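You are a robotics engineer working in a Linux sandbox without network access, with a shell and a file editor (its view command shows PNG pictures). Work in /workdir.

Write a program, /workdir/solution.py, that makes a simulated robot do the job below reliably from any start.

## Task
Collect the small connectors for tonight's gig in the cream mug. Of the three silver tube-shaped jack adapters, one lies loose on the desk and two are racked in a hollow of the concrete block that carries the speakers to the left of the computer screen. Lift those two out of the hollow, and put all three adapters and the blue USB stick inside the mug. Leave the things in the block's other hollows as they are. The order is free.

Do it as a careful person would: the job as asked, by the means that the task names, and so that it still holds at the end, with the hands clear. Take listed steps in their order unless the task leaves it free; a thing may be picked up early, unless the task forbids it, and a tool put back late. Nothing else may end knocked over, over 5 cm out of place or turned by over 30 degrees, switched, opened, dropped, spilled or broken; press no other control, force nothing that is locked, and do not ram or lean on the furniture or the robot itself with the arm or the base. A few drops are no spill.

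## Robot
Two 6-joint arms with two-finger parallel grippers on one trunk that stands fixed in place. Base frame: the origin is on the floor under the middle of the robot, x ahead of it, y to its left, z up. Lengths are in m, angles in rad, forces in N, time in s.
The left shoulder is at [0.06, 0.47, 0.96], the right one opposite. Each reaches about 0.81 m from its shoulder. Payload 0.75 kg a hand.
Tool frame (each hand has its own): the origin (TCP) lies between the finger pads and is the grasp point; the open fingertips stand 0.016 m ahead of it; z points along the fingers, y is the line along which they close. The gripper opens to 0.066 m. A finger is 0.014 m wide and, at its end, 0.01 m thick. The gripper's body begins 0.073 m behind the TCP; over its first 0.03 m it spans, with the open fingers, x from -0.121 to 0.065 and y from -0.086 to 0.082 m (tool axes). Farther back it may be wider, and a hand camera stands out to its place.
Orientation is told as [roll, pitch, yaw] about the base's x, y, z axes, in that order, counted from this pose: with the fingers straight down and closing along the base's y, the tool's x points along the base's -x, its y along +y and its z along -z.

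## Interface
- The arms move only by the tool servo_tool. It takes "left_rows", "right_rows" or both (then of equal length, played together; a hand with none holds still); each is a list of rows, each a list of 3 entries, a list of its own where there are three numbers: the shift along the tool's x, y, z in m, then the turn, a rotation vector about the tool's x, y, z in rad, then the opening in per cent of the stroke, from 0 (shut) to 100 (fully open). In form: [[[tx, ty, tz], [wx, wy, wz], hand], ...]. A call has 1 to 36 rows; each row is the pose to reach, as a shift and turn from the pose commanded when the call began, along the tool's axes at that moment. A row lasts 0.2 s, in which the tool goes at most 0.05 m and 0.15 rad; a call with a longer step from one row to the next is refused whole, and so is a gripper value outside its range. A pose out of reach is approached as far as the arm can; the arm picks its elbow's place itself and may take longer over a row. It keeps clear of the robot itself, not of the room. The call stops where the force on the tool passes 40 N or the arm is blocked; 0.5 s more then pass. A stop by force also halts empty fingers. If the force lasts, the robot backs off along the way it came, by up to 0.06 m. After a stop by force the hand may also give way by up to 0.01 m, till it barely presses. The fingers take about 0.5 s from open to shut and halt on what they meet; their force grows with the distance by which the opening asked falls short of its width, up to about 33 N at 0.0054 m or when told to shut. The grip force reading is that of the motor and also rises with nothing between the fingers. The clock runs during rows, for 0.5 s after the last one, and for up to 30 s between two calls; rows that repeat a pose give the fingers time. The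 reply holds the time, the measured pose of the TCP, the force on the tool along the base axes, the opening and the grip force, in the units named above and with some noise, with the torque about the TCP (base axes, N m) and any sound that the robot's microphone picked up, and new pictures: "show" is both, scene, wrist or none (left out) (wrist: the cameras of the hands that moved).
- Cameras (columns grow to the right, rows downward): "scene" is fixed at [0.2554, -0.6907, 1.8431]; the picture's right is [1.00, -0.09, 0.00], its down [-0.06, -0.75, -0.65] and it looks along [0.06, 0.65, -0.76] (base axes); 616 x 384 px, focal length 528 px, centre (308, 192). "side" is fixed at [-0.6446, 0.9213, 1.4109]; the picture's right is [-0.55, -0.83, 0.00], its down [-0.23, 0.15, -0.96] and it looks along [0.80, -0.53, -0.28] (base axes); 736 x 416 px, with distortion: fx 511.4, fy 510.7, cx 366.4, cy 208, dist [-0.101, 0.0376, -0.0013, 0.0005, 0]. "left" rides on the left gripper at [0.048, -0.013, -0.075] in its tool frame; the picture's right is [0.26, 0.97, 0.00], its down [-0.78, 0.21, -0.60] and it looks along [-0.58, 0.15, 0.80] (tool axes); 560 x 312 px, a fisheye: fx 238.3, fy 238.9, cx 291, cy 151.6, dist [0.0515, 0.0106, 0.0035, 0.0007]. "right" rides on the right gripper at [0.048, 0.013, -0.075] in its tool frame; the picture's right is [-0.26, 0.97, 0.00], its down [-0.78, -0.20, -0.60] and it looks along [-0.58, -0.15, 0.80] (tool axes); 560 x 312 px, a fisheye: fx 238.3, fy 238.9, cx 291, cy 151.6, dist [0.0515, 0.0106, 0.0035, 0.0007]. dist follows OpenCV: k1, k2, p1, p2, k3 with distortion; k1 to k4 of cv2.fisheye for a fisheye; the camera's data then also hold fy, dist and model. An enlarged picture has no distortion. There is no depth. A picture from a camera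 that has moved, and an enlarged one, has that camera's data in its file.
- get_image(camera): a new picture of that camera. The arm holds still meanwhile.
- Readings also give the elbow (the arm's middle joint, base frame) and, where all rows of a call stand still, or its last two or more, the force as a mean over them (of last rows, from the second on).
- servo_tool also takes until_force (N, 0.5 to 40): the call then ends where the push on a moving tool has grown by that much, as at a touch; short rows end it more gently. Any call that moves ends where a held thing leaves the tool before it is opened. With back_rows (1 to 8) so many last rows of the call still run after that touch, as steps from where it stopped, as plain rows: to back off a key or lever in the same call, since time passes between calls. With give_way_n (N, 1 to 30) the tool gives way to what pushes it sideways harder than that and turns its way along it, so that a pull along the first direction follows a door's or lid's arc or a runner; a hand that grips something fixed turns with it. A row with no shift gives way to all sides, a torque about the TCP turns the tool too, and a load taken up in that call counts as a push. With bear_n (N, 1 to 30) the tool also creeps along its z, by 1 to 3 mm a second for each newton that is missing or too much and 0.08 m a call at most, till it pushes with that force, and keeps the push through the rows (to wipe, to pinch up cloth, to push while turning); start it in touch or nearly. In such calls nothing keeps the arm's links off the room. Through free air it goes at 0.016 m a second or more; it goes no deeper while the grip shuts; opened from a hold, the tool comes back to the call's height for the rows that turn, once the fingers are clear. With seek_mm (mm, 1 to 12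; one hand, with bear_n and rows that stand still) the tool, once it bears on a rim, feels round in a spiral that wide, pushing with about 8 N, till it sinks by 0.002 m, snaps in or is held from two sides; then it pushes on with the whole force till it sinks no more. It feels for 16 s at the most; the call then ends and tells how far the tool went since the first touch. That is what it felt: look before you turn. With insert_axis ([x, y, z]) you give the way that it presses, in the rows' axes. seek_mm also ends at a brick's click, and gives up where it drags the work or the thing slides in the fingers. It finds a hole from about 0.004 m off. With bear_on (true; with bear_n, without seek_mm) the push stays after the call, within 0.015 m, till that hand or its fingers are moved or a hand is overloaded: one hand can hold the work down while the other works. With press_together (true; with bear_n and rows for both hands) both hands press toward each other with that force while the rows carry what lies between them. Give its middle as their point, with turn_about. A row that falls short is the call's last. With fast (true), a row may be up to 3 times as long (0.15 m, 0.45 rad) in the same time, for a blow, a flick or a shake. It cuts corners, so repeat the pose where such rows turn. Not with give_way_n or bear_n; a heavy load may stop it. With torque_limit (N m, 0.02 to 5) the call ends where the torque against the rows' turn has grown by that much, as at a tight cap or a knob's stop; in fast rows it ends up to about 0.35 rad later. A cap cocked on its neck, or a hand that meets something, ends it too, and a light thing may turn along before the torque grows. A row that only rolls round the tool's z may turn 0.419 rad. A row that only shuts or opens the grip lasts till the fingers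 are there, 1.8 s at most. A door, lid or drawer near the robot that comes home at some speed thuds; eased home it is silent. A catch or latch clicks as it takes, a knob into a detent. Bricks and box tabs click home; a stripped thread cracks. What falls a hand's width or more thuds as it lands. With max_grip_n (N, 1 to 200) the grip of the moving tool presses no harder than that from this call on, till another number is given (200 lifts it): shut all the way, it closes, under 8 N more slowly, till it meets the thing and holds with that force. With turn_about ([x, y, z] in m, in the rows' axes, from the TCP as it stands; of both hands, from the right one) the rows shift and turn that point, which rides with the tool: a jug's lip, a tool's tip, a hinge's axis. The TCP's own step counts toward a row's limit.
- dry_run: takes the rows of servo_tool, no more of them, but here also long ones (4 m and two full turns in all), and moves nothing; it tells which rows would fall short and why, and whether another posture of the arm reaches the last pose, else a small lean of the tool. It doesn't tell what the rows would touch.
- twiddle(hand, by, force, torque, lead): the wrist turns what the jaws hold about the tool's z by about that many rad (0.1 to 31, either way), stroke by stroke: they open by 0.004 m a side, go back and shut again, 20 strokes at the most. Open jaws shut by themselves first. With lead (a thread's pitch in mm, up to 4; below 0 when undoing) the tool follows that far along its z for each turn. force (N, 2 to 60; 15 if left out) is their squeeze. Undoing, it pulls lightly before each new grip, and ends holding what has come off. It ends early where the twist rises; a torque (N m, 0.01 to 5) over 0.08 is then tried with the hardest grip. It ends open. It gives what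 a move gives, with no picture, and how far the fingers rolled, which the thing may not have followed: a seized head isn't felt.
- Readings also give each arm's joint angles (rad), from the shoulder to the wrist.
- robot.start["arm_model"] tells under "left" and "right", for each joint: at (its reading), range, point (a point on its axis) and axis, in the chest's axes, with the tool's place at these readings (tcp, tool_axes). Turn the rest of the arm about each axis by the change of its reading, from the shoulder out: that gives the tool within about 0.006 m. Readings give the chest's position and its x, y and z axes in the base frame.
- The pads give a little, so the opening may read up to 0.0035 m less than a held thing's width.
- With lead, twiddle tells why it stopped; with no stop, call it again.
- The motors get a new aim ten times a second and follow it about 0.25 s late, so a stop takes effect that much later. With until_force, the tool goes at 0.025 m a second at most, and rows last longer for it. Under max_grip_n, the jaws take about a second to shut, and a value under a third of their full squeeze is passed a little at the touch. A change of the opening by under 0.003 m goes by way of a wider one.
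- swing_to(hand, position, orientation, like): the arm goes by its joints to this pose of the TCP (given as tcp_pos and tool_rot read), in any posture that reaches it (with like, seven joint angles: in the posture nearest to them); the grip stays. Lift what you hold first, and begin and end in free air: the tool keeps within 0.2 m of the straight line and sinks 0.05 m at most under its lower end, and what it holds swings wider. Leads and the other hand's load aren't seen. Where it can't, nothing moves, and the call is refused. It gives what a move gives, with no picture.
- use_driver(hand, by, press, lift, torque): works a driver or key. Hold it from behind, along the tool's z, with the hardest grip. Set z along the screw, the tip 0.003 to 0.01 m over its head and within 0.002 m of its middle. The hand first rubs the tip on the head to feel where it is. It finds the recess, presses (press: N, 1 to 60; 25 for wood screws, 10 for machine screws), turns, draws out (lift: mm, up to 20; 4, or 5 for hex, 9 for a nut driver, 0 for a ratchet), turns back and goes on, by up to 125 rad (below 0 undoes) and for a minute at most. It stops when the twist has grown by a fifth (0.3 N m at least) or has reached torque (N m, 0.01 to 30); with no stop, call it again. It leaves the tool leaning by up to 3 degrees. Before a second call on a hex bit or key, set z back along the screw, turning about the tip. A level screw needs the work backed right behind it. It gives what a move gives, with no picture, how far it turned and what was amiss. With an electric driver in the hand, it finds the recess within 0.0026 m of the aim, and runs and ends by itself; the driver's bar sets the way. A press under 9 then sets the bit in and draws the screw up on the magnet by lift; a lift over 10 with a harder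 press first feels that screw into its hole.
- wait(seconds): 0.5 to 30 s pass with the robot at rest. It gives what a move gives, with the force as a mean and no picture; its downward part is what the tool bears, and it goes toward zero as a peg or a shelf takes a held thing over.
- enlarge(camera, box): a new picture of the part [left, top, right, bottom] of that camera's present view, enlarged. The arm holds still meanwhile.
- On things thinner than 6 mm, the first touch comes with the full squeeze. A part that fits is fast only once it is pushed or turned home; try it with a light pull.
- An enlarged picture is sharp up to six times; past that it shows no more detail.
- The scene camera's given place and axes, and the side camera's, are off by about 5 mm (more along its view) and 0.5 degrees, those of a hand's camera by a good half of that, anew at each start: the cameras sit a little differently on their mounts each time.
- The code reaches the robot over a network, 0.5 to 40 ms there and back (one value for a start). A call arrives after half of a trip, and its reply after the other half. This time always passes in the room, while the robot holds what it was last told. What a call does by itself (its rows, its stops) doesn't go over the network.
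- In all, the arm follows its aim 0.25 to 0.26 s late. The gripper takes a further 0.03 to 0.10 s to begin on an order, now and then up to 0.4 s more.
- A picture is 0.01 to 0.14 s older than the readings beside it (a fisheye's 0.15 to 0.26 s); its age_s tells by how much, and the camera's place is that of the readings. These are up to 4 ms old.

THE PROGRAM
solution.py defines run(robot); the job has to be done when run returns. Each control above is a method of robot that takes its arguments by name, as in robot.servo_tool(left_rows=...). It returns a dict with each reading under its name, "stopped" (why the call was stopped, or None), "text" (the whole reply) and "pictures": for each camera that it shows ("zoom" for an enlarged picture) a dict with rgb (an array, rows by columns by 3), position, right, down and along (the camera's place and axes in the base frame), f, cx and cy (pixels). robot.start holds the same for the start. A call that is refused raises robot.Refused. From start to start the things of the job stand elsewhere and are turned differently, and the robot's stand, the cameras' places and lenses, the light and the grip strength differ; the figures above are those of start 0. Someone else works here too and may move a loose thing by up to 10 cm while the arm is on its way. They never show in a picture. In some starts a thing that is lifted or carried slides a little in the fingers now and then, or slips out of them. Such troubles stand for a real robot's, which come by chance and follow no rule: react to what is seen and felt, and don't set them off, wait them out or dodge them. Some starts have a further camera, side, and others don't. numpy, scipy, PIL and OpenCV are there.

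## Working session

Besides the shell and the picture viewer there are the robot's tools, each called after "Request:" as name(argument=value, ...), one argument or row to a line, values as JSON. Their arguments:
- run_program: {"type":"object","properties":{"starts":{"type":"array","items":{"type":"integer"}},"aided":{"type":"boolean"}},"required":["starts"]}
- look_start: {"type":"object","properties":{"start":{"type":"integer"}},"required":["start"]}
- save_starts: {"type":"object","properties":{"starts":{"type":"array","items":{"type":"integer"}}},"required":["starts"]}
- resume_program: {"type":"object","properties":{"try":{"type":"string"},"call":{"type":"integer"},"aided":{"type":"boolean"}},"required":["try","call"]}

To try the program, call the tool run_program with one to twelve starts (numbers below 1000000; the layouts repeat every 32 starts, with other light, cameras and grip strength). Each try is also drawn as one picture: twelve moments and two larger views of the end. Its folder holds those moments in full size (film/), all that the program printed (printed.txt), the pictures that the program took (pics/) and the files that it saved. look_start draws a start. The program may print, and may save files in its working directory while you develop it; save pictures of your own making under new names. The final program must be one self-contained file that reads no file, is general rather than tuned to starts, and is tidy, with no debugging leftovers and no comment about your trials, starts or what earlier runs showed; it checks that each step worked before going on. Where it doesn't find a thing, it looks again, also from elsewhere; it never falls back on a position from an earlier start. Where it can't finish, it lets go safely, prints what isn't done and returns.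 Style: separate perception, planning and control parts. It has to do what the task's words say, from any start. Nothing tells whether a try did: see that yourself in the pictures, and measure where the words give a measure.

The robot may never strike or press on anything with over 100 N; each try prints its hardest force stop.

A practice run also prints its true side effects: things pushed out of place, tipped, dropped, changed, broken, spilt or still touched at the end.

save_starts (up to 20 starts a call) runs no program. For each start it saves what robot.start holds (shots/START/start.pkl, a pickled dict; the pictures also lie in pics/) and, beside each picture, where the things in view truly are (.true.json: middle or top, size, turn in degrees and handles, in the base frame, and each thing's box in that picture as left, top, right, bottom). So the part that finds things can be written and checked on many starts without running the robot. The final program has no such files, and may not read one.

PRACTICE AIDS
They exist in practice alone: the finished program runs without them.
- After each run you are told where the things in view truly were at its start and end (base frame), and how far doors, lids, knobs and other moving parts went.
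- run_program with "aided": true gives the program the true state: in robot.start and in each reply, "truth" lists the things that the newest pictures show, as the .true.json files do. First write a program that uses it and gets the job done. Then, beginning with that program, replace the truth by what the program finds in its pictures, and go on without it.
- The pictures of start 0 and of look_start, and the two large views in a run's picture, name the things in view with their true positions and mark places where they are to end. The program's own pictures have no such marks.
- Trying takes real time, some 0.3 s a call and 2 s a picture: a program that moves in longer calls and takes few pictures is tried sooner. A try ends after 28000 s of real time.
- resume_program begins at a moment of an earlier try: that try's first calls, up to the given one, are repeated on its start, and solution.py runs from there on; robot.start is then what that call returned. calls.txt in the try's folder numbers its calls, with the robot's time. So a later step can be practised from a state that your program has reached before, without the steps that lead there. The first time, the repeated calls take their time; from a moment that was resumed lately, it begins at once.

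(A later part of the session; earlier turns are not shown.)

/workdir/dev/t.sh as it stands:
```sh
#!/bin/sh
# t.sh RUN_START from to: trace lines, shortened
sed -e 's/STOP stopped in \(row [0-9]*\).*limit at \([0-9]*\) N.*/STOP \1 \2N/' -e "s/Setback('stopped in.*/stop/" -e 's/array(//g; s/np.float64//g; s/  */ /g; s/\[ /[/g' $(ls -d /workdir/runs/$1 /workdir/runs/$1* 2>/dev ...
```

Request:
run_program(
  starts=[257,289,233,226,228,232,241,230],
  aided=true,
)

```text
start 257: the program ran to its end; ended at 434 s after 229 calls; force stops 0; side effects: none; picture: runs/045_start257/film.png
truly, at the start (base frame, m): jack adapter middle [0.692, 0.283, 1.0], turned -58.0 degrees; mug middle [0.464, 0.033, 0.847], turned -85.0 degrees; jack adapter middle [0.714, 0.25, 1.0], turned -60.0 degrees; jack adapter middle [0.524, 0.13, 0.806], turned -90.0 degrees; usb stick middle [0.596, 0.07, 0.804], turned -90.0 degrees; recorder check button middle [0.614, 0.278, 0.875], slid to -0.0 (shut 0.0, open 0.002); recorder new button middle [0.61, 0.296, 0.875], slid to -0.0 (shut 0.0, open 0.002); recorder play button middle [0.618, 0.26, 0.875], slid to -0.0 (shut 0.0, open 0.002); recorder power button middle [0.606, 0.314, 0.875], slid to -0.0 (shut 0.0, open 0.002); recorder record button middle [0.622, 0.242, 0.875], slid to -0.0 (shut 0.0, open 0.002); portable recorder middle [0.638, 0.283, 0.848], turned -78.0 degrees; piano e 2 key middle [0.442, -0.097, 0.73], turned to -0.0 degrees (shut 0.0, open 3.0); piano f 2 key middle [0.441, -0.119, 0.73], turned to -0.0 degrees (shut 0.0, open 3.0); piano d 2 key middle [0.443, -0.072, 0.731], turned to -0.0 degrees (shut 0.0, open 3.0); piano g 2 key middle [0.442, -0.143, 0.73], turned to -0.0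 degrees (shut 0.0, open 3.0); piano c 2 key middle [0.442, -0.048, 0.73], turned to -0.0 degrees (shut 0.0, open 3.0)
truly, at the end (base frame, m): jack adapter middle [0.476, 0.065, 0.815], turned -143.0 degrees; mug middle [0.464, 0.033, 0.847], turned -85.0 degrees; jack adapter middle [0.468, 0.056, 0.812], turned -87.0 degrees; jack adapter middle [0.468, 0.049, 0.818], turned -52.0 degrees; usb stick middle [0.459, 0.057, 0.827], turned -140.0 degrees; recorder power button middle [0.606, 0.314, 0.875], slid to -0.0 (shut 0.0, open 0.002); recorder new button middle [0.61, 0.296, 0.875], slid to -0.0 (shut 0.0, open 0.002); recorder check button middle [0.614, 0.278, 0.875], slid to -0.0 (shut 0.0, open 0.002); recorder play button middle [0.618, 0.26, 0.875], slid to -0.0 (shut 0.0, open 0.002); recorder record button middle [0.622, 0.242, 0.875], slid to -0.0 (shut 0.0, open 0.002); portable recorder middle [0.638, 0.283, 0.848], turned -78.0 degrees; pocket tuner middle [0.761, 0.176, 1.013], turned -59.0 degrees; left key middle [0.483, -0.561, 0.807], slid to -0.0 (shut 0.0, open 0.002); ctrl key middle [0.483, -0.529, 0.807], slid to -0.0 (shut 0.0, open 0.002); right key middle [0.482, -0.599, 0.807], slid to -0.0 (shut 0.0, open 0.002); menu key middle [0.484, -0.499, 0.807], slid to -0.0 (shut 0.0, open 0.002)
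truly, parts that move: recorder check button slides from 0 (shut) to 2 (open) mm: -0 at the start, -0 to -0 on the way, -0 at the end; recorder new button slides from 0 (shut) to 2 (open) mm: -0 at the start, -0 to -0 on the way, -0 at the end; recorder play button slides from 0 (shut) to 2 (open) mm: -0 at the start, -0 to -0 on the way, -0 at the end; recorder power button slides from 0 (shut) to 2 (open) mm: -0 at the start, -0 to -0 on the way, -0 at the end; recorder record button slides from 0 (shut) to 2 (open) mm: -0 at the start, -0 to -0 on the way, -0 at the end; piano e 2 key turns from 0 (shut) to 3 (open) degrees: -0 at the start, -0 to -0 on the way, -0 at the end; piano f 2 key turns from 0 (shut) to 3 (open) degrees: -0 at the start, -0 to -0 on the way, -0 at the end; piano d 2 key turns from 0 (shut) to 3 (open) degrees: -0 at the start, -0 to -0 on the way, -0 at the end
A jack adapter is in the mug.
A jack adapter is in the mug.
A jack adapter is in the mug.
A USB stick is in the mug.
All four connectors are in the mug.
calls 229 pics 60 cpu 78

start 289: the program ran to its end; ended at 470 s after 248 calls; force stops 0; side effects: none; picture: runs/045_start289/film.png
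truly, at the start (base frame, m): jack adapter middle [0.692, 0.283, 1.0], turned -58.0 degrees; mug middle [0.464, 0.033, 0.847], turned -85.0 degrees; jack adapter middle [0.714, 0.25, 1.0], turned -60.0 degrees; jack adapter middle [0.524, 0.13, 0.806], turned -90.0 degrees; usb stick middle [0.596, 0.07, 0.804], turned -90.0 degrees; floor lamp switch middle [0.635, 0.93, 0.991], turned to 24.0 degrees (shut 0.0, open 24.0); piano f 2 key middle [0.441, -0.119, 0.73], turned to -0.0 degrees (shut 0.0, open 3.0); piano e 2 key middle [0.442, -0.096, 0.73], turned to -0.0 degrees (shut 0.0, open 3.0); piano g 2 key middle [0.442, -0.142, 0.73], turned to -0.0 degrees (shut 0.0, open 3.0); piano d 2 key middle [0.443, -0.072, 0.731], turned to -0.0 degrees (shut 0.0, open 3.0); piano a 2 key middle [0.442, -0.167, 0.73], turned to -0.0 degrees (shut 0.0, open 3.0); piano c 2 key middle [0.442, -0.048, 0.73], turned to -0.0 degrees (shut 0.0, open 3.0); ctrl key middle [0.49, -0.289, 0.807], slid to -0.0 (shut 0.0, open 0.002); piano b 2 key middle [0.441, -0.19, 0.73], turned to -0.0 degrees (shut 0.0, open 3.0); piano c 3 key middle [0.442, -0.213, 0.73], turned to -0.0 degrees (shut 0.0, open 3.0); fn key middle [0.489, -0.313, 0.807], slid to -0.0 (shut 0.0, open 0.002)
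truly, at the end (base frame, m): jack adapter middle [0.458, 0.058, 0.831], turned -141.0 degrees; mug middle [0.464, 0.033, 0.847], turned -85.0 degrees; jack adapter middle [0.462, 0.05, 0.813], turned 127.0 degrees; jack adapter middle [0.484, 0.05, 0.831], turned -57.0 degrees; usb stick middle [0.441, 0.047, 0.848], turned -57.0 degrees; recorder power button middle [0.606, 0.314, 0.875], slid to -0.0 (shut 0.0, open 0.002); recorder new button middle [0.61, 0.296, 0.875], slid to -0.0 (shut 0.0, open 0.002); recorder check button middle [0.614, 0.278, 0.875], slid to -0.0 (shut 0.0, open 0.002); recorder play button middle [0.618, 0.26, 0.875], slid to -0.0 (shut 0.0, open 0.002); recorder record button middle [0.622, 0.242, 0.875], slid to -0.0 (shut 0.0, open 0.002); portable recorder middle [0.638, 0.283, 0.848], turned -78.0 degrees; pocket tuner middle [0.761, 0.176, 1.013], turned -59.0 degrees; left key middle [0.483, -0.561, 0.807], slid to -0.0 (shut 0.0, open 0.002); down key middle [0.482, -0.58, 0.807], slid to -0.0 (shut 0.0, open 0.002); ctrl key middle [0.484, -0.529, 0.807], slid to -0.0 (shut 0.0, open 0.002); menu key middle [0.484, -0.499, 0.807], slid to -0.0 (shut 0.0, open 0.002)
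truly, parts that move: floor lamp switch turns from 0 (shut) to 24 (open) degrees: 24 at the start, 24 to 24 on the way, 24 at the end; piano f 2 key turns from 0 (shut) to 3 (open) degrees: -0 at the start, -0 to -0 on the way, -0 at the end; piano e 2 key turns from 0 (shut) to 3 (open) degrees: -0 at the start, -0 to -0 on the way, -0 at the end; piano g 2 key turns from 0 (shut) to 3 (open) degrees: -0 at the start, -0 to -0 on the way, -0 at the end; piano d 2 key turns from 0 (shut) to 3 (open) degrees: -0 at the start, -0 to -0 on the way, -0 at the end; piano a 2 key turns from 0 (shut) to 3 (open) degrees: -0 at the start, -0 to -0 on the way, -0 at the end; piano c 2 key turns from 0 (shut) to 3 (open) degrees: -0 at the start, -0 to -0 on the way, -0 at the end; ctrl key slides from 0 (shut) to 2 (open) mm: -0 at the start, -0 to -0 on the way, -0 at the end
A jack adapter is in the mug.
A jack adapter is in the mug.
A jack adapter is in the mug.
Setback: the fingers did not get the USB stick
A USB stick is in the mug.
All four connectors are in the mug.
calls 248 pics 65 cpu 89

start 233: the program crashed; ended at 1038 s after 481 calls; force stops 1, the hardest at 40 N; side effects: none; picture: runs/045_start233/film.png
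truly, at the start (base frame, m): jack adapter middle [0.692, 0.333, 1.0], turned -58.0 degrees; mug middle [0.485, 0.039, 0.847], turned -140.0 degrees; jack adapter middle [0.714, 0.3, 1.0], turned -60.0 degrees; jack adapter middle [0.524, 0.18, 0.806], turned -90.0 degrees; usb stick middle [0.596, 0.12, 0.804], turned -90.0 degrees; ctrl key middle [0.49, -0.239, 0.807], slid to -0.0 (shut 0.0, open 0.002); piano f 2 key middle [0.441, -0.069, 0.73], turned to -0.0 degrees (shut 0.0, open 3.0); piano g 2 key middle [0.442, -0.093, 0.73], turned to -0.0 degrees (shut 0.0, open 3.0); piano e 2 key middle [0.442, -0.047, 0.73], turned to -0.0 degrees (shut 0.0, open 3.0); piano a 2 key middle [0.442, -0.117, 0.73], turned to -0.0 degrees (shut 0.0, open 3.0); fn key middle [0.489, -0.263, 0.807], slid to -0.0 (shut 0.0, open 0.002); piano b 2 key middle [0.441, -0.141, 0.73], turned to -0.0 degrees (shut 0.0, open 3.0); piano d 2 key middle [0.443, -0.022, 0.731], turned to -0.0 degrees (shut 0.0, open 3.0); shift key middle [0.508, -0.249, 0.809], slid to -0.0 (shut 0.0, open 0.002); piano c 2 key middle [0.442, 0.002, 0.73], turned to -0.0 degrees (shut 0.0, open 3.0); piano c 3 key middle [0.442, -0.163, 0.73], turned to -0.0 degrees (shut 0.0, open 3.0)
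truly, at the end (base frame, m): jack adapter middle [0.756, 0.321, 1.0], turned -71.0 degrees; mug middle [0.485, 0.039, 0.847], turned -140.0 degrees; jack adapter middle [0.501, 0.047, 0.812], turned -66.0 degrees; jack adapter middle [0.5, 0.059, 0.816], turned -135.0 degrees; usb stick middle [0.51, 0.063, 0.825], turned 22.0 degrees; piano g 2 key middle [0.442, -0.093, 0.73], turned to -0.0 degrees (shut 0.0, open 3.0); piano a 2 key middle [0.442, -0.117, 0.73], turned to -0.0 degrees (shut 0.0, open 3.0); piano f 2 key middle [0.441, -0.069, 0.73], turned to -0.0 degrees (shut 0.0, open 3.0); piano b 2 key middle [0.441, -0.141, 0.73], turned to -0.0 degrees (shut 0.0, open 3.0); piano e 2 key middle [0.442, -0.047, 0.73], turned to -0.0 degrees (shut 0.0, open 3.0); piano c 3 key middle [0.442, -0.163, 0.73], turned to -0.0 degrees (shut 0.0, open 3.0); piano d 2 key middle [0.443, -0.022, 0.731], turned to -0.0 degrees (shut 0.0, open 3.0); piano d 3 key middle [0.443, -0.187, 0.731], turned to -0.0 degrees (shut 0.0, open 3.0); piano c 2 key middle [0.442, 0.002, 0.73], turned to -0.0 degrees (shut 0.0, open 3.0); piano e 3 key middle [0.442, -0.211, 0.73], turned to -0.0 degrees (shut 0.0, open 3.0); ctrl key middle [0.49, -0.239, 0.807], slid to -0.0 (shut 0.0, open 0.002)
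truly, parts that move: ctrl key slides from 0 (shut) to 2 (open) mm: -0 at the start, -0 to -0 on the way, -0 at the end; piano f 2 key turns from 0 (shut) to 3 (open) degrees: -0 at the start, -0 to -0 on the way, -0 at the end; piano g 2 key turns from 0 (shut) to 3 (open) degrees: -0 at the start, -0 to -0 on the way, -0 at the end; piano e 2 key turns from 0 (shut) to 3 (open) degrees: -0 at the start, -0 to -0 on the way, -0 at the end; piano a 2 key turns from 0 (shut) to 3 (open) degrees: -0 at the start, -0 to -0 on the way, -0 at the end; fn key slides from 0 (shut) to 2 (open) mm: -0 at the start, -0 to -0 on the way, -0 at the end; piano b 2 key turns from 0 (shut) to 3 (open) degrees: -0 at the start, -0 to -0 on the way, -0 at the end; piano d 2 key turns from 0 (shut) to 3 (open) degrees: -0 at the start, -0 to -0 on the way, -0 at the end
A jack adapter is in the mug.
Setback: the fingers did not get the jack adapter
Setback: stopped in row 14 (left hand): the force on the tool passed its limit at 40 N (the readings are from after the stop); the commanded pose is now the measured one
An adapter lies too deep in the hollow for the fingers.
A jack adapter is in the mug.
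Setback: the jack adapter is not where it was
Setback: the hand has no room at the jack adapter
Setback: the jack adapter is not where it was
Setback: the hand has no room at the jack adapter
Setback: the jack adapter is not where it was
A USB stick is in the mug.
An adapter lies too deep in the hollow for the fingers.
Setback: the hand has no room at the jack adapter
Setback: the hand has no room at the jack adapter
Setback: the hand has no room at the jack adapter
Setback: the hand has no room at the jack adapter
Setback: the hand has no room at the jack adapter
An adapter lies too deep in the hollow for the fingers.
Setback: the hand has no room at the jack adapter
Setback: the hand has no room at the jack adapter
calls 481 pics 154 cpu 328
cap

start 226: the program ran to its end; ended at 751 s after 361 calls; force stops 0; side effects: none; picture: runs/045_start226/film.png
truly, at the start (base frame, m): jack adapter middle [0.642, 0.333, 1.0], turned -58.0 degrees; mug middle [0.426, 0.073, 0.847], turned 24.0 degrees; jack adapter middle [0.664, 0.3, 1.0], turned -60.0 degrees; jack adapter middle [0.474, 0.18, 0.806], turned -90.0 degrees; usb stick middle [0.546, 0.12, 0.804], turned -90.0 degrees; piano e 2 key middle [0.392, -0.047, 0.73], turned to -0.0 degrees (shut 0.0, open 3.0); piano d 2 key middle [0.393, -0.022, 0.731], turned to -0.0 degrees (shut 0.0, open 3.0); piano f 2 key middle [0.391, -0.069, 0.73], turned to -0.0 degrees (shut 0.0, open 3.0); piano c 2 key middle [0.392, 0.002, 0.73], turned to -0.0 degrees (shut 0.0, open 3.0); piano g 2 key middle [0.392, -0.093, 0.73], turned to -0.0 degrees (shut 0.0, open 3.0); piano a 2 key middle [0.392, -0.117, 0.73], turned to -0.0 degrees (shut 0.0, open 3.0); piano b 2 key middle [0.391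, -0.141, 0.73], turned to -0.0 degrees (shut 0.0, open 3.0); floor lamp switch middle [0.585, 0.98, 0.991], turned to 24.0 degrees (shut 0.0, open 24.0); interface link button middle [0.575, -0.079, 0.836], slid to -0.0 (shut 0.0, open 0.002); piano c 3 key middle [0.392, -0.163, 0.73], turned to -0.0 degrees (shut 0.0, open 3.0); interface mute button middle [0.575, -0.115, 0.836], slid to -0.0 (shut 0.0, open 0.002)
truly, at the end (base frame, m): jack adapter middle [0.408, 0.053, 0.813], turned 94.0 degrees; mug middle [0.426, 0.073, 0.847], turned 24.0 degrees; jack adapter middle [0.722, 0.352, 1.0], turned -56.0 degrees; jack adapter middle [0.414, 0.07, 0.813], turned 87.0 degrees; usb stick middle [0.414, 0.063, 0.822], turned -119.0 degrees; recorder play button middle [0.568, 0.31, 0.875], slid to -0.0 (shut 0.0, open 0.002); recorder record button middle [0.572, 0.292, 0.875], slid to -0.0 (shut 0.0, open 0.002); recorder check button middle [0.564, 0.328, 0.875], slid to -0.0 (shut 0.0, open 0.002); recorder new button middle [0.56, 0.346, 0.875], slid to -0.0 (shut 0.0, open 0.002); recorder power button middle [0.556, 0.364, 0.875], slid to -0.0 (shut 0.0, open 0.002); portable recorder middle [0.588, 0.333, 0.848], turned -78.0 degrees; pocket tuner middle [0.711, 0.226, 1.013], turned -59.0 degrees; right key middle [0.432, -0.549, 0.807], slid to -0.0 (shut 0.0, open 0.002); pad 0 key middle [0.431, -0.581, 0.807], slid to -0.0 (shut 0.0, open 0.002); down key middle [0.432, -0.53, 0.807], slid to -0.0 (shut 0.0, open 0.002); left key middle [0.433, -0.511, 0.807], slid to -0.0 (shut 0.0, open 0.002)
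truly, parts that move: piano e 2 key turns from 0 (shut) to 3 (open) degrees: -0 at the start, -0 to -0 on the way, -0 at the end; piano d 2 key turns from 0 (shut) to 3 (open) degrees: -0 at the start, -0 to -0 on the way, -0 at the end; piano f 2 key turns from 0 (shut) to 3 (open) degrees: -0 at the start, -0 to -0 on the way, -0 at the end; piano c 2 key turns from 0 (shut) to 3 (open) degrees: -0 at the start, -0 to -0 on the way, -0 at the end; piano g 2 key turns from 0 (shut) to 3 (open) degrees: -0 at the start, -0 to -0 on the way, -0 at the end; piano a 2 key turns from 0 (shut) to 3 (open) degrees: -0 at the start, -0 to -0 on the way, -0 at the end; piano b 2 key turns from 0 (shut) to 3 (open) degrees: -0 at the start, -0 to -0 on the way, -0 at the end; floor lamp switch turns from 0 (shut) to 24 (open) degrees: 24 at the start, 24 to 24 on the way, 24 at the end
Setback: the fingers did not get the jack adapter
A jack adapter is in the mug.
An adapter lies too deep in the hollow for the fingers.
Setback: the jack adapter has slipped out of the fingers
A jack adapter is in the mug.
A USB stick is in the mug.
An adapter lies too deep in the hollow for the fingers.
An adapter lies too deep in the hollow for the fingers.
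Not seen to go into the mug: 1 x jack adapter
calls 361 pics 112 cpu 198

start 228: the program ran to its end; ended at 413 s after 213 calls; force stops 0; side effects: none; picture: runs/045_start228/film.png
truly, at the start (base frame, m): jack adapter middle [0.642, 0.283, 1.0], turned -58.0 degrees; mug middle [0.446, 0.039, 0.847], turned 91.0 degrees; jack adapter middle [0.664, 0.25, 1.0], turned -60.0 degrees; jack adapter middle [0.474, 0.13, 0.806], turned -90.0 degrees; usb stick middle [0.546, 0.07, 0.804], turned -90.0 degrees; floor lamp switch middle [0.585, 0.93, 0.991], turned to 24.0 degrees (shut 0.0, open 24.0); piano e 2 key middle [0.392, -0.096, 0.73], turned to -0.0 degrees (shut 0.0, open 3.0); piano d 2 key middle [0.393, -0.072, 0.731], turned to -0.0 degrees (shut 0.0, open 3.0); piano f 2 key middle [0.391, -0.119, 0.73], turned to -0.0 degrees (shut 0.0, open 3.0); piano c 2 key middle [0.392, -0.048, 0.73], turned to -0.0 degrees (shut 0.0, open 3.0); piano g 2 key middle [0.392, -0.142, 0.73], turned to -0.0 degrees (shut 0.0, open 3.0); ctrl key middle [0.44, -0.289, 0.807], slid to -0.0 (shut 0.0, open 0.002); piano a 2 key middle [0.392, -0.167, 0.73], turned to -0.0 degrees (shut 0.0, open 3.0); piano b 2 key middle [0.391, -0.19, 0.73], turned to -0.0 degrees (shut 0.0, open 3.0); interface link button middle [0.575, -0.129, 0.836], slid to -0.0 (shut 0.0, open 0.002); shift key middle [0.458, -0.299, 0.809], slid to -0.0 (shut 0.0, open 0.002)
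truly, at the end (base frame, m): jack adapter middle [0.45, 0.031, 0.812], turned -102.0 degrees; mug middle [0.446, 0.039, 0.847], turned 91.0 degrees; jack adapter middle [0.463, 0.027, 0.816], turned -5.0 degrees; usb stick middle [0.45, 0.018, 0.822], turned 0.0 degrees; recorder new button middle [0.56, 0.296, 0.875], slid to -0.0 (shut 0.0, open 0.002); recorder power button middle [0.556, 0.314, 0.875], slid to -0.0 (shut 0.0, open 0.002); recorder check button middle [0.564, 0.278, 0.875], slid to -0.0 (shut 0.0, open 0.002); recorder play button middle [0.568, 0.26, 0.875], slid to -0.0 (shut 0.0, open 0.002); recorder record button middle [0.572, 0.242, 0.875], slid to -0.0 (shut 0.0, open 0.002); portable recorder middle [0.588, 0.283, 0.848], turned -78.0 degrees; pocket tuner middle [0.711, 0.176, 1.013], turned -59.0 degrees; left key middle [0.433, -0.561, 0.807], slid to -0.0 (shut 0.0, open 0.002); ctrl key middle [0.434, -0.529, 0.807], slid to -0.0 (shut 0.0, open 0.002); down key middle [0.432, -0.58, 0.807], slid to -0.0 (shut 0.0, open 0.002); right key middle [0.432, -0.599, 0.807], slid to -0.0 (shut 0.0, open 0.002); menu key middle [0.434, -0.499, 0.807], slid to -0.0 (shut 0.0, open 0.002)
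truly, parts that move: floor lamp switch turns from 0 (shut) to 24 (open) degrees: 24 at the start, 24 to 24 on the way, 24 at the end; piano e 2 key turns from 0 (shut) to 3 (open) degrees: -0 at the start, -0 to -0 on the way, -0 at the end; piano d 2 key turns from 0 (shut) to 3 (open) degrees: -0 at the start, -0 to -0 on the way, -0 at the end; piano f 2 key turns from 0 (shut) to 3 (open) degrees: -0 at the start, -0 to -0 on the way, -0 at the end; piano c 2 key turns from 0 (shut) to 3 (open) degrees: -0 at the start, -0 to -0 on the way, -0 at the end; piano g 2 key turns from 0 (shut) to 3 (open) degrees: -0 at the start, -0 to -0 on the way, -0 at the end; ctrl key slides from 0 (shut) to 2 (open) mm: -0 at the start, -0 to -0 on the way, -0 at the end; piano a 2 key turns from 0 (shut) to 3 (open) degrees: -0 at the start, -0 to -0 on the way, -0 at the end
A jack adapter is in the mug.
A jack adapter is in the mug.
A jack adapter is in the mug.
Setback: the USB stick is not where it was
A USB stick is in the mug.
All four connectors are in the mug.
calls 213 pics 60 cpu 79

start 232: the program ran to its end; ended at 373 s after 208 calls; force stops 0; side effects: none; picture: runs/045_start232/film.png
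truly, at the start (base frame, m): jack adapter middle [0.592, 0.233, 1.0], turned -58.0 degrees; mug middle [0.343, 0.056, 0.847], turned 88.0 degrees; jack adapter middle [0.614, 0.2, 1.0], turned -60.0 degrees; jack adapter middle [0.424, 0.08, 0.806], turned -90.0 degrees; usb stick middle [0.496, 0.02, 0.804], turned -90.0 degrees; recorder power button middle [0.506, 0.264, 0.875], slid to -0.0 (shut 0.0, open 0.002); recorder new button middle [0.51, 0.246, 0.875], slid to -0.0 (shut 0.0, open 0.002); recorder check button middle [0.514, 0.228, 0.875], slid to -0.0 (shut 0.0, open 0.002); recorder play button middle [0.518, 0.21, 0.875], slid to -0.0 (shut 0.0, open 0.002); recorder record button middle [0.522, 0.192, 0.875], slid to -0.0 (shut 0.0, open 0.002); portable recorder middle [0.538, 0.233, 0.848], turned -78.0 degrees; pocket tuner middle [0.661, 0.126, 1.013], turned -59.0 degrees; interface link button middle [0.525, -0.179, 0.836], slid to -0.0 (shut 0.0, open 0.002); interface mute button middle [0.525, -0.214, 0.836], slid to -0.0 (shut 0.0, open 0.002); piano c 2 key middle [0.342, -0.098, 0.73], turned to -0.0 degrees (shut 0.0, open 3.0); piano d 2 key middle [0.343, -0.122, 0.731], turned to -0.0 degrees (shut 0.0, open 3.0)
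truly, at the end (base frame, m): jack adapter middle [0.34, 0.022, 0.813], turned 71.0 degrees; mug middle [0.343, 0.056, 0.847], turned 88.0 degrees; jack adapter middle [0.347, 0.043, 0.813], turned -112.0 degrees; jack adapter middle [0.347, 0.042, 0.819], turned -52.0 degrees; usb stick middle [0.343, 0.052, 0.824], turned -80.0 degrees; recorder power button middle [0.506, 0.264, 0.875], slid to -0.0 (shut 0.0, open 0.002); recorder new button middle [0.51, 0.246, 0.875], slid to -0.0 (shut 0.0, open 0.002); recorder check button middle [0.514, 0.228, 0.875], slid to -0.0 (shut 0.0, open 0.002); recorder play button middle [0.518, 0.21, 0.875], slid to -0.0 (shut 0.0, open 0.002); recorder record button middle [0.522, 0.192, 0.875], slid to -0.0 (shut 0.0, open 0.002); portable recorder middle [0.538, 0.233, 0.848], turned -78.0 degrees; pocket tuner middle [0.661, 0.126, 1.013], turned -59.0 degrees; menu key middle [0.384, -0.549, 0.807], slid to -0.0 (shut 0.0, open 0.002); ctrl key middle [0.384, -0.579, 0.807], slid to -0.0 (shut 0.0, open 0.002); alt key middle [0.385, -0.525, 0.807], slid to -0.0 (shut 0.0, open 0.002); left key middle [0.383, -0.611, 0.807], slid to -0.0 (shut 0.0, open 0.002)
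truly, parts that move: recorder power button slides from 0 (shut) to 2 (open) mm: -0 at the start, -0 to -0 on the way, -0 at the end; recorder new button slides from 0 (shut) to 2 (open) mm: -0 at the start, -0 to -0 on the way, -0 at the end; recorder check button slides from 0 (shut) to 2 (open) mm: -0 at the start, -0 to -0 on the way, -0 at the end; recorder play button slides from 0 (shut) to 2 (open) mm: -0 at the start, -0 to -0 on the way, -0 at the end; recorder record button slides from 0 (shut) to 2 (open) mm: -0 at the start, -0 to -0 on the way, -0 at the end; interface link button slides from 0 (shut) to 2 (open) mm: -0 at the start, -0 to -0 on the way, -0 at the end; interface mute button slides from 0 (shut) to 2 (open) mm: -0 at the start, -0 to -0 on the way, -0 at the end; piano c 2 key turns from 0 (shut) to 3 (open) degrees: -0 at the start, -0 to -0 on the way, -0 at the end
A jack adapter is in the mug.
A jack adapter is in the mug.
A jack adapter is in the mug.
A USB stick is in the mug.
All four connectors are in the mug.
calls 208 pics 56 cpu 67

start 241: the program ran to its end; ended at 506 s after 259 calls; force stops 0; side effects: none; picture: runs/045_start241/film.png
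truly, at the start (base frame, m): jack adapter middle [0.642, 0.283, 1.0], turned -58.0 degrees; mug middle [0.415, 0.053, 0.847], turned 3.0 degrees; jack adapter middle [0.664, 0.25, 1.0], turned -60.0 degrees; jack adapter middle [0.474, 0.13, 0.806], turned -90.0 degrees; usb stick middle [0.546, 0.07, 0.804], turned -90.0 degrees; floor lamp switch middle [0.585, 0.93, 0.991], turned to 24.0 degrees (shut 0.0, open 24.0); piano d 2 key middle [0.393, -0.072, 0.731], turned to -0.0 degrees (shut 0.0, open 3.0); piano e 2 key middle [0.392, -0.096, 0.73], turned to -0.0 degrees (shut 0.0, open 3.0); piano c 2 key middle [0.392, -0.048, 0.73], turned to -0.0 degrees (shut 0.0, open 3.0); piano f 2 key middle [0.391, -0.119, 0.73], turned to -0.0 degrees (shut 0.0, open 3.0); piano g 2 key middle [0.392, -0.142, 0.73], turned to -0.0 degrees (shut 0.0, open 3.0); piano a 2 key middle [0.392, -0.167, 0.73], turned to -0.0 degrees (shut 0.0, open 3.0); ctrl key middle [0.44, -0.289, 0.807], slid to -0.0 (shut 0.0, open 0.002); piano b 2 key middle [0.391, -0.19, 0.73], turned to -0.0 degrees (shut 0.0, open 3.0); interface link button middle [0.575, -0.129, 0.836], slid to -0.0 (shut 0.0, open 0.002); piano c 3 key middle [0.392, -0.213, 0.73], turned to -0.0 degrees (shut 0.0, open 3.0)
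truly, at the end (base frame, m): jack adapter middle [0.38, 0.046, 0.813], turned -155.0 degrees; mug middle [0.415, 0.053, 0.847], turned 3.0 degrees; jack adapter middle [0.401, 0.058, 0.812], turned 8.0 degrees; jack adapter middle [0.414, 0.059, 0.813], turned -160.0 degrees; usb stick middle [0.402, 0.065, 0.82], turned 75.0 degrees; recorder power button middle [0.556, 0.314, 0.875], slid to -0.0 (shut 0.0, open 0.002); recorder new button middle [0.56, 0.296, 0.875], slid to -0.0 (shut 0.0, open 0.002); recorder check button middle [0.564, 0.278, 0.875], slid to -0.0 (shut 0.0, open 0.002); recorder play button middle [0.568, 0.26, 0.875], slid to -0.0 (shut 0.0, open 0.002); recorder record button middle [0.572, 0.242, 0.875], slid to -0.0 (shut 0.0, open 0.002); portable recorder middle [0.588, 0.283, 0.848], turned -78.0 degrees; pocket tuner middle [0.711, 0.176, 1.013], turned -59.0 degrees; left key middle [0.433, -0.561, 0.807], slid to -0.0 (shut 0.0, open 0.002); down key middle [0.432, -0.58, 0.807], slid to -0.0 (shut 0.0, open 0.002); ctrl key middle [0.434, -0.529, 0.807], slid to -0.0 (shut 0.0, open 0.002); right key middle [0.432, -0.599, 0.807], slid to -0.0 (shut 0.0, open 0.002)
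truly, parts that move: floor lamp switch turns from 0 (shut) to 24 (open) degrees: 24 at the start, 24 to 24 on the way, 24 at the end; piano d 2 key turns from 0 (shut) to 3 (open) degrees: -0 at the start, -0 to -0 on the way, -0 at the end; piano e 2 key turns from 0 (shut) to 3 (open) degrees: -0 at the start, -0 to -0 on the way, -0 at the end; piano c 2 key turns from 0 (shut) to 3 (open) degrees: -0 at the start, -0 to -0 on the way, -0 at the end; piano f 2 key turns from 0 (shut) to 3 (open) degrees: -0 at the start, -0 to -0 on the way, -0 at the end; piano g 2 key turns from 0 (shut) to 3 (open) degrees: -0 at the start, -0 to -0 on the way, -0 at the end; piano a 2 key turns from 0 (shut) to 3 (open) degrees: -0 at the start, -0 to -0 on the way, -0 at the end; ctrl key slides from 0 (shut) to 2 (open) mm: -0 at the start, -0 to -0 on the way, -0 at the end
A jack adapter is in the mug.
A jack adapter is in the mug.
Setback: the jack adapter is not where it was
A jack adapter is in the mug.
Setback: the fingers did not get the USB stick
A USB stick is in the mug.
All four connectors are in the mug.
calls 259 pics 71 cpu 96

start 230: the program ran to its end; ended at 1012 s after 474 calls; force stops 0; side effects: none; picture: runs/045_start230/film.png
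truly, at the start (base frame, m): jack adapter middle [0.692, 0.283, 1.0], turned -58.0 degrees; mug middle [0.488, -0.03, 0.847], turned 132.0 degrees; jack adapter middle [0.714, 0.25, 1.0], turned -60.0 degrees; jack adapter middle [0.524, 0.13, 0.806], turned -90.0 degrees; usb stick middle [0.596, 0.07, 0.804], turned -90.0 degrees; ctrl key middle [0.49, -0.289, 0.807], slid to -0.0 (shut 0.0, open 0.002); piano f 2 key middle [0.441, -0.119, 0.73], turned to -0.0 degrees (shut 0.0, open 3.0); piano g 2 key middle [0.442, -0.142, 0.73], turned to -0.0 degrees (shut 0.0, open 3.0); piano e 2 key middle [0.442, -0.096, 0.73], turned to -0.0 degrees (shut 0.0, open 3.0); fn key middle [0.489, -0.313, 0.807], slid to -0.0 (shut 0.0, open 0.002); piano a 2 key middle [0.442, -0.167, 0.73], turned to -0.0 degrees (shut 0.0, open 3.0); piano d 2 key middle [0.443, -0.072, 0.731], turned to -0.0 degrees (shut 0.0, open 3.0); shift key middle [0.508, -0.299, 0.809], slid to -0.0 (shut 0.0, open 0.002); piano b 2 key middle [0.441, -0.19, 0.73], turned to -0.0 degrees (shut 0.0, open 3.0); piano c 2 key middle [0.442, -0.048, 0.73], turned to -0.0 degrees (shut 0.0, open 3.0); piano c 3 key middle [0.442, -0.213, 0.73], turned to -0.0 degrees (shut 0.0, open 3.0)
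truly, at the end (base frame, m): jack adapter middle [0.773, 0.313, 1.0], turned -62.0 degrees; mug middle [0.488, -0.03, 0.847], turned 132.0 degrees; jack adapter middle [0.502, -0.036, 0.812], turned 35.0 degrees; jack adapter middle [0.49, -0.048, 0.813], turned 57.0 degrees; usb stick middle [0.506, -0.043, 0.821], turned 84.0 degrees; recorder power button middle [0.606, 0.314, 0.875], slid to -0.0 (shut 0.0, open 0.002); recorder new button middle [0.61, 0.296, 0.875], slid to -0.0 (shut 0.0, open 0.002); recorder check button middle [0.614, 0.278, 0.875], slid to -0.0 (shut 0.0, open 0.002); recorder play button middle [0.618, 0.26, 0.875], slid to -0.0 (shut 0.0, open 0.002); recorder record button middle [0.622, 0.242, 0.875], slid to -0.0 (shut 0.0, open 0.002); portable recorder middle [0.638, 0.283, 0.848], turned -78.0 degrees; pocket tuner middle [0.761, 0.176, 1.013], turned -59.0 degrees; left key middle [0.483, -0.561, 0.807], slid to -0.0 (shut 0.0, open 0.002); down key middle [0.482, -0.58, 0.807], slid to -0.0 (shut 0.0, open 0.002); ctrl key middle [0.484, -0.529, 0.807], slid to -0.0 (shut 0.0, open 0.002)
truly, parts that move: ctrl key slides from 0 (shut) to 2 (open) mm: -0 at the start, -0 to -0 on the way, -0 at the end; piano f 2 key turns from 0 (shut) to 3 (open) degrees: -0 at the start, -0 to -0 on the way, -0 at the end; piano g 2 key turns from 0 (shut) to 3 (open) degrees: -0 at the start, -0 to -0 on the way, -0 at the end; piano e 2 key turns from 0 (shut) to 3 (open) degrees: -0 at the start, -0 to -0 on the way, -0 at the end; fn key slides from 0 (shut) to 2 (open) mm: -0 at the start, -0 to -0 on the way, -0 at the end; piano a 2 key turns from 0 (shut) to 3 (open) degrees: -0 at the start, -0 to -0 on the way, -0 at the end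; piano d 2 key turns from 0 (shut) to 3 (open) degrees: -0 at the start, -0 to -0 on the way, -0 at the end; shift key slides from 0 (shut) to 2 (open) mm: -0 at the start, -0 to -0 on the way, -0 at the end
A jack adapter is in the mug.
An adapter lies too deep in the hollow for the fingers.
A jack adapter is in the mug.
Setback: the hand has no room at the jack adapter
Setback: the hand has no room at the jack adapter
Setback: the hand has no room at the jack adapter
Setback: the hand has no room at the jack adapter
Setback: the hand has no room at the jack adapter
A USB stick is in the mug.
An adapter lies too deep in the hollow for the fingers.
Setback: the hand has no room at the jack adapter
Setback: the hand has no room at the jack adapter
Setback: the hand has no room at the jack adapter
Setback: the hand has no room at the jack adapter
Setback: the hand has no room at the jack adapter
An adapter lies too deep in the hollow for the fingers.
Setback: the hand has no room at the jack adapter
Setback: the hand has no room at the jack adapter
Setback: the hand has no room at the jack adapter
Setback: the hand has no room at the jack adapter
Setback: the hand has no room at the jack adapter
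Not seen to go into the mug: 1 x jack adapter
calls 474 pics 166 cpu 367
```

```bash
cd /workdir; python3 dev/events.py 045 | cut -c1-260; echo; dev/t.sh 045_start233 0 175 210 | grep -v "find_mug\|sight_mug"
```

```text
045_start226 in: j!ju moves: 40:j[664 300]>[58 52] 110:j[639 312]>[-7 -2] 176:j[474 180]>[ 0 24] | 45 fingers did not get the jack adapter') 176 STOP stopped in row 11 (left hand): the h 176 SOUND ['heard: thud'] 177 jack adapter has slipped out of the finge
045_start228 in: jjju moves: 170:u[546  70]>[-17  94] | 171 USB stick is not where it was')
045_start230 in: !jju moves: 36:j[692 283]>[81 30] 102:j[685 257]>[-38 -18] | 201 hand has no room at the jack adapter') 214 hand has no room at the jack adapter') 227 hand has no room at the jack adapter') 240 hand has no room at the jack adapter') 254 hand h
045_start232 in: jjju moves: |
045_start233 in: !jju moves: 69:j[692 333]>[ 64 -12] 168:j[524 180]>[ 1 -6] | 88 fingers did not get the jack adapter') 116 STOP stopped in row 14 (left hand): the f 117 stopped in row 14 (left hand): the force  200 jack adapter is not where it was') 213 hand 
045_start241 in: jjju moves: 136:j[474 130]>[-68  53] 205:u[546  70]>[ 2 -9] | 137 jack adapter is not where it was') 174 SOUND ['heard: thud'] 206 fingers did not get the USB stick')
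045_start257 in: jjju moves: |
045_start289 in: jjju moves: 195:u[596  70]>[ 1 -8] | 196 fingers did not get the USB stick')

4 calibrate
11 find_mount p2 ([-1.6, -4.6, 1.2, 0. , 0.2, -0.1]), (0.83)) 1.4s
11 locate_block
14 find_block p3 ([685.7, 287.9, 1010.3, -2.5, -3.5, 27.3]), (0.91)) 6.2s
20 with_handle p5 -138 0.0s
20 fetch_racked
20 look_into_hollow
32 find_barrel_faces p12 0.72[0.9 19.7 6.6] 0.70[6.2 -19.7 6.6] 0.28[105.1 -8.9 6. ] j[692 333 1000] y-58 t90 m[485 39 847] y-140 t0 j[714 300 1000] y-60 t90 j[524 180 806] y-90 t90 u[596 120 804] y-90 t90 2.6s
32 plan_barrel_grasp p12 h0 d18 l0 heel [18.2 -18.7 3.8] op 20 gap 2.8 0.5s
32 plan_barrel_grasp p12 h0 d18 l0 heel [12.9 18.7 3.8] op 20 gap 2.8 0.6s
32 plan_barrel_grasp p12 h0 d18 l0 heel [18.2 -18.7 3.8] op 20 gap 2.8 0.5s
32 take_barrel
37 steer p13 heel [-10.6 -16.4 12.6] miss [1.4 -0.7 0.8] F [-8. 3. -3.]
41 steer p14 heel [18.2 -19.3 12.2] miss [-0. -0.6 0.4] F [2. -2. -1.]
43 grip p14 op 11.8 held [6.6 -0. 2.3 -0.1 -107.6 -0.1] j[692 333 1000] y-58 t90 m[485 39 847] y-140 t0 j[714 301 1000] y-61 t91 j[524 180 806] y-90 t90 u[596 120 804] y-90 t90
43 deliver
47 plan_release p14 h-3 d60 l0 mid [5.2 -0.3 71.8] 0.7s
59 fetch_racked
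59 look_into_hollow
71 find_barrel_faces p23 0.50[1.1 19.9 6.5] 0.35[68.4 -15.9 5.8] 0.24[123.7 3.5 6.5] j[756 321 1000] y-71 t90 m[485 39 847] y-140 t0 j[502 48 813] y-79 t90 j[524 180 806] y-90 t90 u[596 120 804] y-90 t90 2.4s
71 plan_barrel_grasp p23 h0 d18 l0 heel [13.1 18.9 3.8] op 20 gap 2.6 0.6s
71 plan_barrel_grasp p23 h0 d18 l0 heel [13.1 18.9 3.8] op 20 gap 2.6 0.5s
71 take_barrel
80 steer p25 heel [-11.6 16.1 11.5] miss [0.4 0.2 -0.3] F [6. -4. -0.]
85 steer p26 heel [12.8 17.9 10.4] miss [-0.2 -0.9 -1.4] F [4. -2. -1.]
88 EXC in grip Setback('the fingers did not get the jack adapter')
92 fetch_racked
92 look_into_hollow
104 find_barrel_faces p33 0.75[49.8 -15.7 5.7] 0.33[124.5 -22. 5.9] 0.28[135.5 -7.7 6. ] j[756 321 1000] y-71 t90 m[485 39 847] y-140 t0 j[502 48 813] y-79 t90 j[524 180 806] y-90 t90 u[596 120 804] y-90 t90 2.
104 plan_barrel_grasp p33 None 0.4s
104 plan_barrel_grasp p33 None 0.5s
104 plan_barrel_grasp p33 h-10 d9 l0 heel [52.8 -14.7 3.8] op 17 gap 0.3 0.5s
104 take_barrel
115 steer p36 heel [-12.5 -11.6 4.3] miss [-0.5 0.1 0.5] F [-6. 5. -2.]
116 STOP row 14 40N
117 EXC in steer stop
121 fetch_racked
121 look_into_hollow
134 find_barrel_faces p43 0.76[54. -16.3 6.8] 0.30[51.2 -20.9 6.1] 0.27[135.4 -7.9 6. ] j[756 321 1000] y-71 t90 m[485 39 847] y-140 t0 j[502 48 813] y-79 t90 j[524 180 806] y-90 t90 u[596 120 804] y-90 t90 2.4
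134 plan_barrel_grasp p43 None 0.6s
134 plan_barrel_grasp p43 None 0.5s
134 plan_barrel_grasp p43 None 0.7s
134 fetch_loose jack adapter
134 search jack adapter
138 find_connectors p44 0.81[524.1 183.8 811.9] h0 3.6s
139 find_connectors p45 0.66[522.1 182.8 811.9] h0 1.6s
139 plan_desk_grasp p45 h180 d125 l0 tip [11.1 -0. -1.6] op 30 gap 16 0.1s
141 find_again p46 0.63[528.1 173.3 811.9] h3 0.8s
141 plan_desk_grasp p46 h165 d120 l0 tip [11.2 -0.3 -2.2] op 34 gap 17 0.5s
143 find_again p47 0.61[526.3 176.5 811.9] h1 0.8s
146 find_again p48 0.62[522.8 174.4 811.9] h0 0.6s
148 find_again p49 0.61[522.1 173.7 811.9] h0 0.7s
158 touch_down p49 800.8 F [-16. 10. 13.]
159 find_again p50 0.57[521.3 173.4 806.4] h1 0.7s
165 touch_down p50 801.2 F [-14. 9. 8.]
166 find_again p51 0.57[520.9 173.1 806.9] h1 0.6s
168 grip p51 op 12.0 held [-13.5 -0. 6.2 173.6 -0. 47.3] j[756 321 1000] y-71 t90 m[485 39 847] y-140 t0 j[502 48 813] y-79 t90 j[525 174 806] y-106 t91 u[596 120 804] y-90 t90
168 deliver
169 plan_release p51 h156 d110 l0 mid [2.8 -1.2 76. ] 0.8s
```

```bash
cd /workdir; dev/t.sh 045_start226 20 150 200 | grep -v "find_mug\|sight_mug"; echo;  dev/t.sh 045_start230 20 130 200 | grep -v "find_mug\|sight_mug"
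```

```text
20 with_handle p5 24 0.0s
20 fetch_racked
20 look_into_hollow
32 find_barrel_faces p12 0.68[1.2 19.9 5.7] 0.59[7.2 -19.6 6.5] 0.28[99.3 -5.7 7.1] j[642 333 1000] y-58 t90 m[426 73 847] y24 t0 j[664 300 1000] y-60 t90 j[474 180 806] y-90 t90 u[546 120 804] y-90 t
32 plan_barrel_grasp p12 h0 d18 l0 heel [19.2 -18.6 3.8] op 20 gap 2.8 0.5s
32 plan_barrel_grasp p12 h0 d18 l0 heel [13.2 18.9 3.8] op 20 gap 2.6 0.6s
32 plan_barrel_grasp p12 h0 d18 l0 heel [19.2 -18.6 3.8] op 20 gap 2.8 0.6s
32 take_barrel
39 steer p13 heel [-11.9 -15.1 12.4] miss [0.1 0.6 0.6] F [-1. 1. -2.]
42 steer p14 heel [19.7 -18.8 13. ] miss [0.4 -0.1 1.2] F [-1. -0. -2.]
45 EXC in grip Setback('the fingers did not get the jack adapter')
48 fetch_racked
48 look_into_hollow
60 find_barrel_faces p21 0.74[82.2 -2.6 6.1] 0.73[2. 19.4 6.6] 0.26[81.2 -9.6 7. ] j[642 333 1000] y-58 t90 m[426 73 847] y24 t0 j[722 352 1000] y-56 t90 j[474 180 806] y-90 t90 u[546 120 804] y-90 t9
60 plan_barrel_grasp p21 h0 d18 l0 heel [14. 18.4 3.8] op 20 gap 2.8 0.5s
60 plan_barrel_grasp p21 None 0.8s
60 plan_barrel_grasp p21 h0 d18 l0 heel [14. 18.4 3.8] op 20 gap 2.8 0.5s
60 take_barrel
65 steer p22 heel [-12. 15.5 12.9] miss [0. 0.1 1.1] F [3. -3. -1.]
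71 steer p24 heel [14.3 17.8 11.8] miss [0.4 -0.6 -0. ] F [5. -2. -2.]
73 grip p24 op 11.8 held [5.7 -0. 3.3 -0.3 -107.5 -0.4] j[642 332 1000] y-62 t89 m[426 73 847] y24 t0 j[722 352 1000] y-56 t90 j[474 180 806] y-90 t90 u[546 120 804] y-90 t90
73 lay_at_edge
80 steer p26 heel [1.9 0.2 5.1] miss [0.7 0.1 0.7] F [5. -3. -1.]
82 look_into_hollow
94 find_barrel_faces p32 0.70[-9.3 3.5 6.6] 0.62[83.2 -2.2 5.8] 0.28[85.6 2.6 7. ] j[639 311 1000] y-62 t90 m[426 73 847] y24 t0 j[722 352 1000] y-56 t90 j[474 180 806] y-90 t90 u[546 120 804] y-90 t9
94 plan_barrel_grasp p32 h0 d18 l0 heel [2.7 3.5 3.8] op 24 gap 3.0 0.6s
94 plan_barrel_grasp p32 None 1.0s
94 take_barrel
103 steer p34 heel [-21.1 0.4 9.1] miss [0.3 -0.1 0.3] F [5. -5. -4.]
107 steer p35 heel [-0.5 3.4 9. ] miss [0.5 -0.1 0.2] F [-1. 1. -1.]
109 grip p35 op 12.1 held [-3.5 0. 11.1 -0.1 -70.9 -0.1] j[639 312 1000] y-68 t88 m[426 73 847] y24 t0 j[722 352 1000] y-56 t90 j[474 180 806] y-90 t90 u[546 120 804] y-90 t90
109 pull_forward
109 plan_hook_stroke p35 None 1.0s
109 plan_hook_stroke p35 None 0.9s
109 plan_hook_stroke p35 None 1.0s
109 plan_hook_stroke p35 None 1.0s
109 plan_hook_stroke p35 None 0.9s
109 plan_hook_stroke p35 None 1.0s
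109 plan_hook_stroke p35 None 1.0s
109 plan_hook_stroke p35 None 1.2s
109 plan_hook_stroke p35 None 1.0s
109 plan_hook_stroke p35 None 1.2s
109 plan_hook_stroke p35 None 1.1s
109 plan_hook_stroke p35 None 1.1s
109 plan_hook_stroke p35 None 1.2s
109 plan_hook_stroke p35 None 1.3s
109 plan_hook_stroke p35 None 1.2s
109 look_into_hollow
120 find_barrel_faces p41 0.71[81.3 -2.3 5.6] 0.31[79.2 -7.4 6.8] 0.27[133.9 12.5 6.9] j[596 284 1013] y-43 t126 m[426 73 847] y24 t0 j[722 352 1000] y-56 t90 j[474 180 806] y-90 t90 u[546 120 804] y-
120 plan_barrel_grasp p41 None 1.2s
120 deliver
121 plan_release p41 h21 d70 l0 mid [-0.4 -0.2 59. ] 1.9s
134 fetch_racked
134 look_into_hollow
148 find_barrel_faces p50 0.74[83.5 -2.5 5.4] 0.27[75.3 -9. 6.8] 0.26[82. 3.3 7. ] j[408 53 813] y89 t90 m[426 73 847] y24 t0 j[722 352 1000] y-56 t90 j[474 180 806] y-90 t90 u[546 120 804] y-90 t90 2
148 plan_barrel_grasp p50 None 1.1s
148 plan_barrel_grasp p50 None 1.1s
148 plan_barrel_grasp p50 None 1.2s
148 fetch_loose jack adapter
148 search jack adapter

22 with_handle p6 132 0.0s
22 fetch_racked
22 look_into_hollow
34 find_barrel_faces p13 0.73[1.9 19.5 6.6] 0.69[7.3 -19.5 6.5] 0.24[67.3 -13.2 5.9] j[692 283 1000] y-58 t90 m[488 -30 847] y132 t0 j[714 250 1000] y-60 t90 j[524 130 806] y-90 t90 u[596 70 804] y-90
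34 plan_barrel_grasp p13 h0 d6 l0 heel [19.3 -18.5 3.8] op 20 gap 2.8 0.4s
34 plan_barrel_grasp p13 h0 d18 l0 heel [13.9 18.5 3.8] op 20 gap 2.8 0.6s
34 plan_barrel_grasp p13 h0 d6 l0 heel [19.3 -18.5 3.8] op 20 gap 2.8 0.4s
34 take_barrel
43 steer p15 heel [-11.9 -16. 13.1] miss [0.1 -0.4 1.3] F [-1. 1. -2.]
49 steer p17 heel [19.6 -18.3 13.5] miss [0.3 0.2 1.7] F [-3. 2. -2.]
51 grip p17 op 11.5 held [2.9 -0. 3.4 -0.1 -95.8 -0.1] j[773 313 1000] y-62 t90 m[488 -30 847] y132 t0 j[714 250 1000] y-61 t90 j[524 130 806] y-90 t90 u[596 70 804] y-90 t90
51 look_into_hollow
62 find_barrel_faces p23 0.75[88.5 9.6 6.2] 0.37[88.4 5.2 7. ] 0.26[88.1 14.9 6.8] j[773 313 1000] y-62 t90 m[488 -30 847] y132 t0 j[638 234 1015] y-61 t104 j[524 130 806] y-90 t90 u[596 70 804] y-90 
62 plan_barrel_grasp p23 None 0.5s
62 lay_at_edge
70 steer p25 heel [1.6 0.2 3.4] miss [-0. 0.2 -0.7] F [9. -6. -2.]
72 look_into_hollow
84 find_barrel_faces p31 0.71[-11.6 0. 6.8] 0.46[85.2 9.8 5.7] 0.32[58.3 -2.3 5.9] j[773 313 1000] y-62 t90 m[488 -30 847] y132 t0 j[690 259 1000] y-62 t90 j[524 130 806] y-90 t90 u[596 70 804] y-90 t
84 plan_barrel_grasp p31 h0 d18 l0 heel [0.4 0. 3.8] op 24 gap 3.0 0.4s
84 plan_barrel_grasp p31 None 0.5s
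84 take_barrel
94 steer p33 heel [-23.8 1. 8.9] miss [-0.2 1. 0.1] F [3. -2. -2.]
98 steer p34 heel [-2.7 -1.4 9.9] miss [-0.2 -1.4 1.1] F [2. -1. -0.]
100 grip p34 op 11.8 held [-4.2 -0. 10.3 0.1 -71. 0.1] j[773 313 1000] y-62 t90 m[488 -30 847] y132 t0 j[690 259 1000] y-61 t89 j[524 130 806] y-90 t90 u[596 70 804] y-90 t90
100 pull_forward
100 plan_hook_stroke p34 None 0.7s
100 plan_hook_stroke p34 None 0.6s
100 plan_hook_stroke p34 None 0.8s
100 plan_hook_stroke p34 None 0.7s
100 plan_hook_stroke p34 None 0.7s
100 plan_hook_stroke p34 None 0.7s
100 plan_hook_stroke p34 None 0.7s
100 plan_hook_stroke p34 None 0.8s
100 plan_hook_stroke p34 None 0.8s
100 plan_hook_stroke p34 None 0.8s
100 plan_hook_stroke p34 None 0.8s
100 plan_hook_stroke p34 None 0.7s
100 plan_hook_stroke p34 None 0.7s
100 plan_hook_stroke p34 None 0.7s
100 plan_hook_stroke p34 None 0.7s
100 look_into_hollow
111 find_barrel_faces p40 0.71[89.8 10.4 5.9] 0.34[96. 5.4 6. ] 0.25[83. 16.1 6. ] j[773 313 1000] y-62 t90 m[488 -30 847] y132 t0 j[645 236 1008] y-61 t128 j[524 130 806] y-90 t90 u[596 70 804] y-90 
111 plan_barrel_grasp p40 None 0.7s
111 deliver
112 plan_release p40 h-38 d50 l0 mid [8.2 -6.4 69.4] 0.6s
121 fetch_racked
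121 look_into_hollow
```

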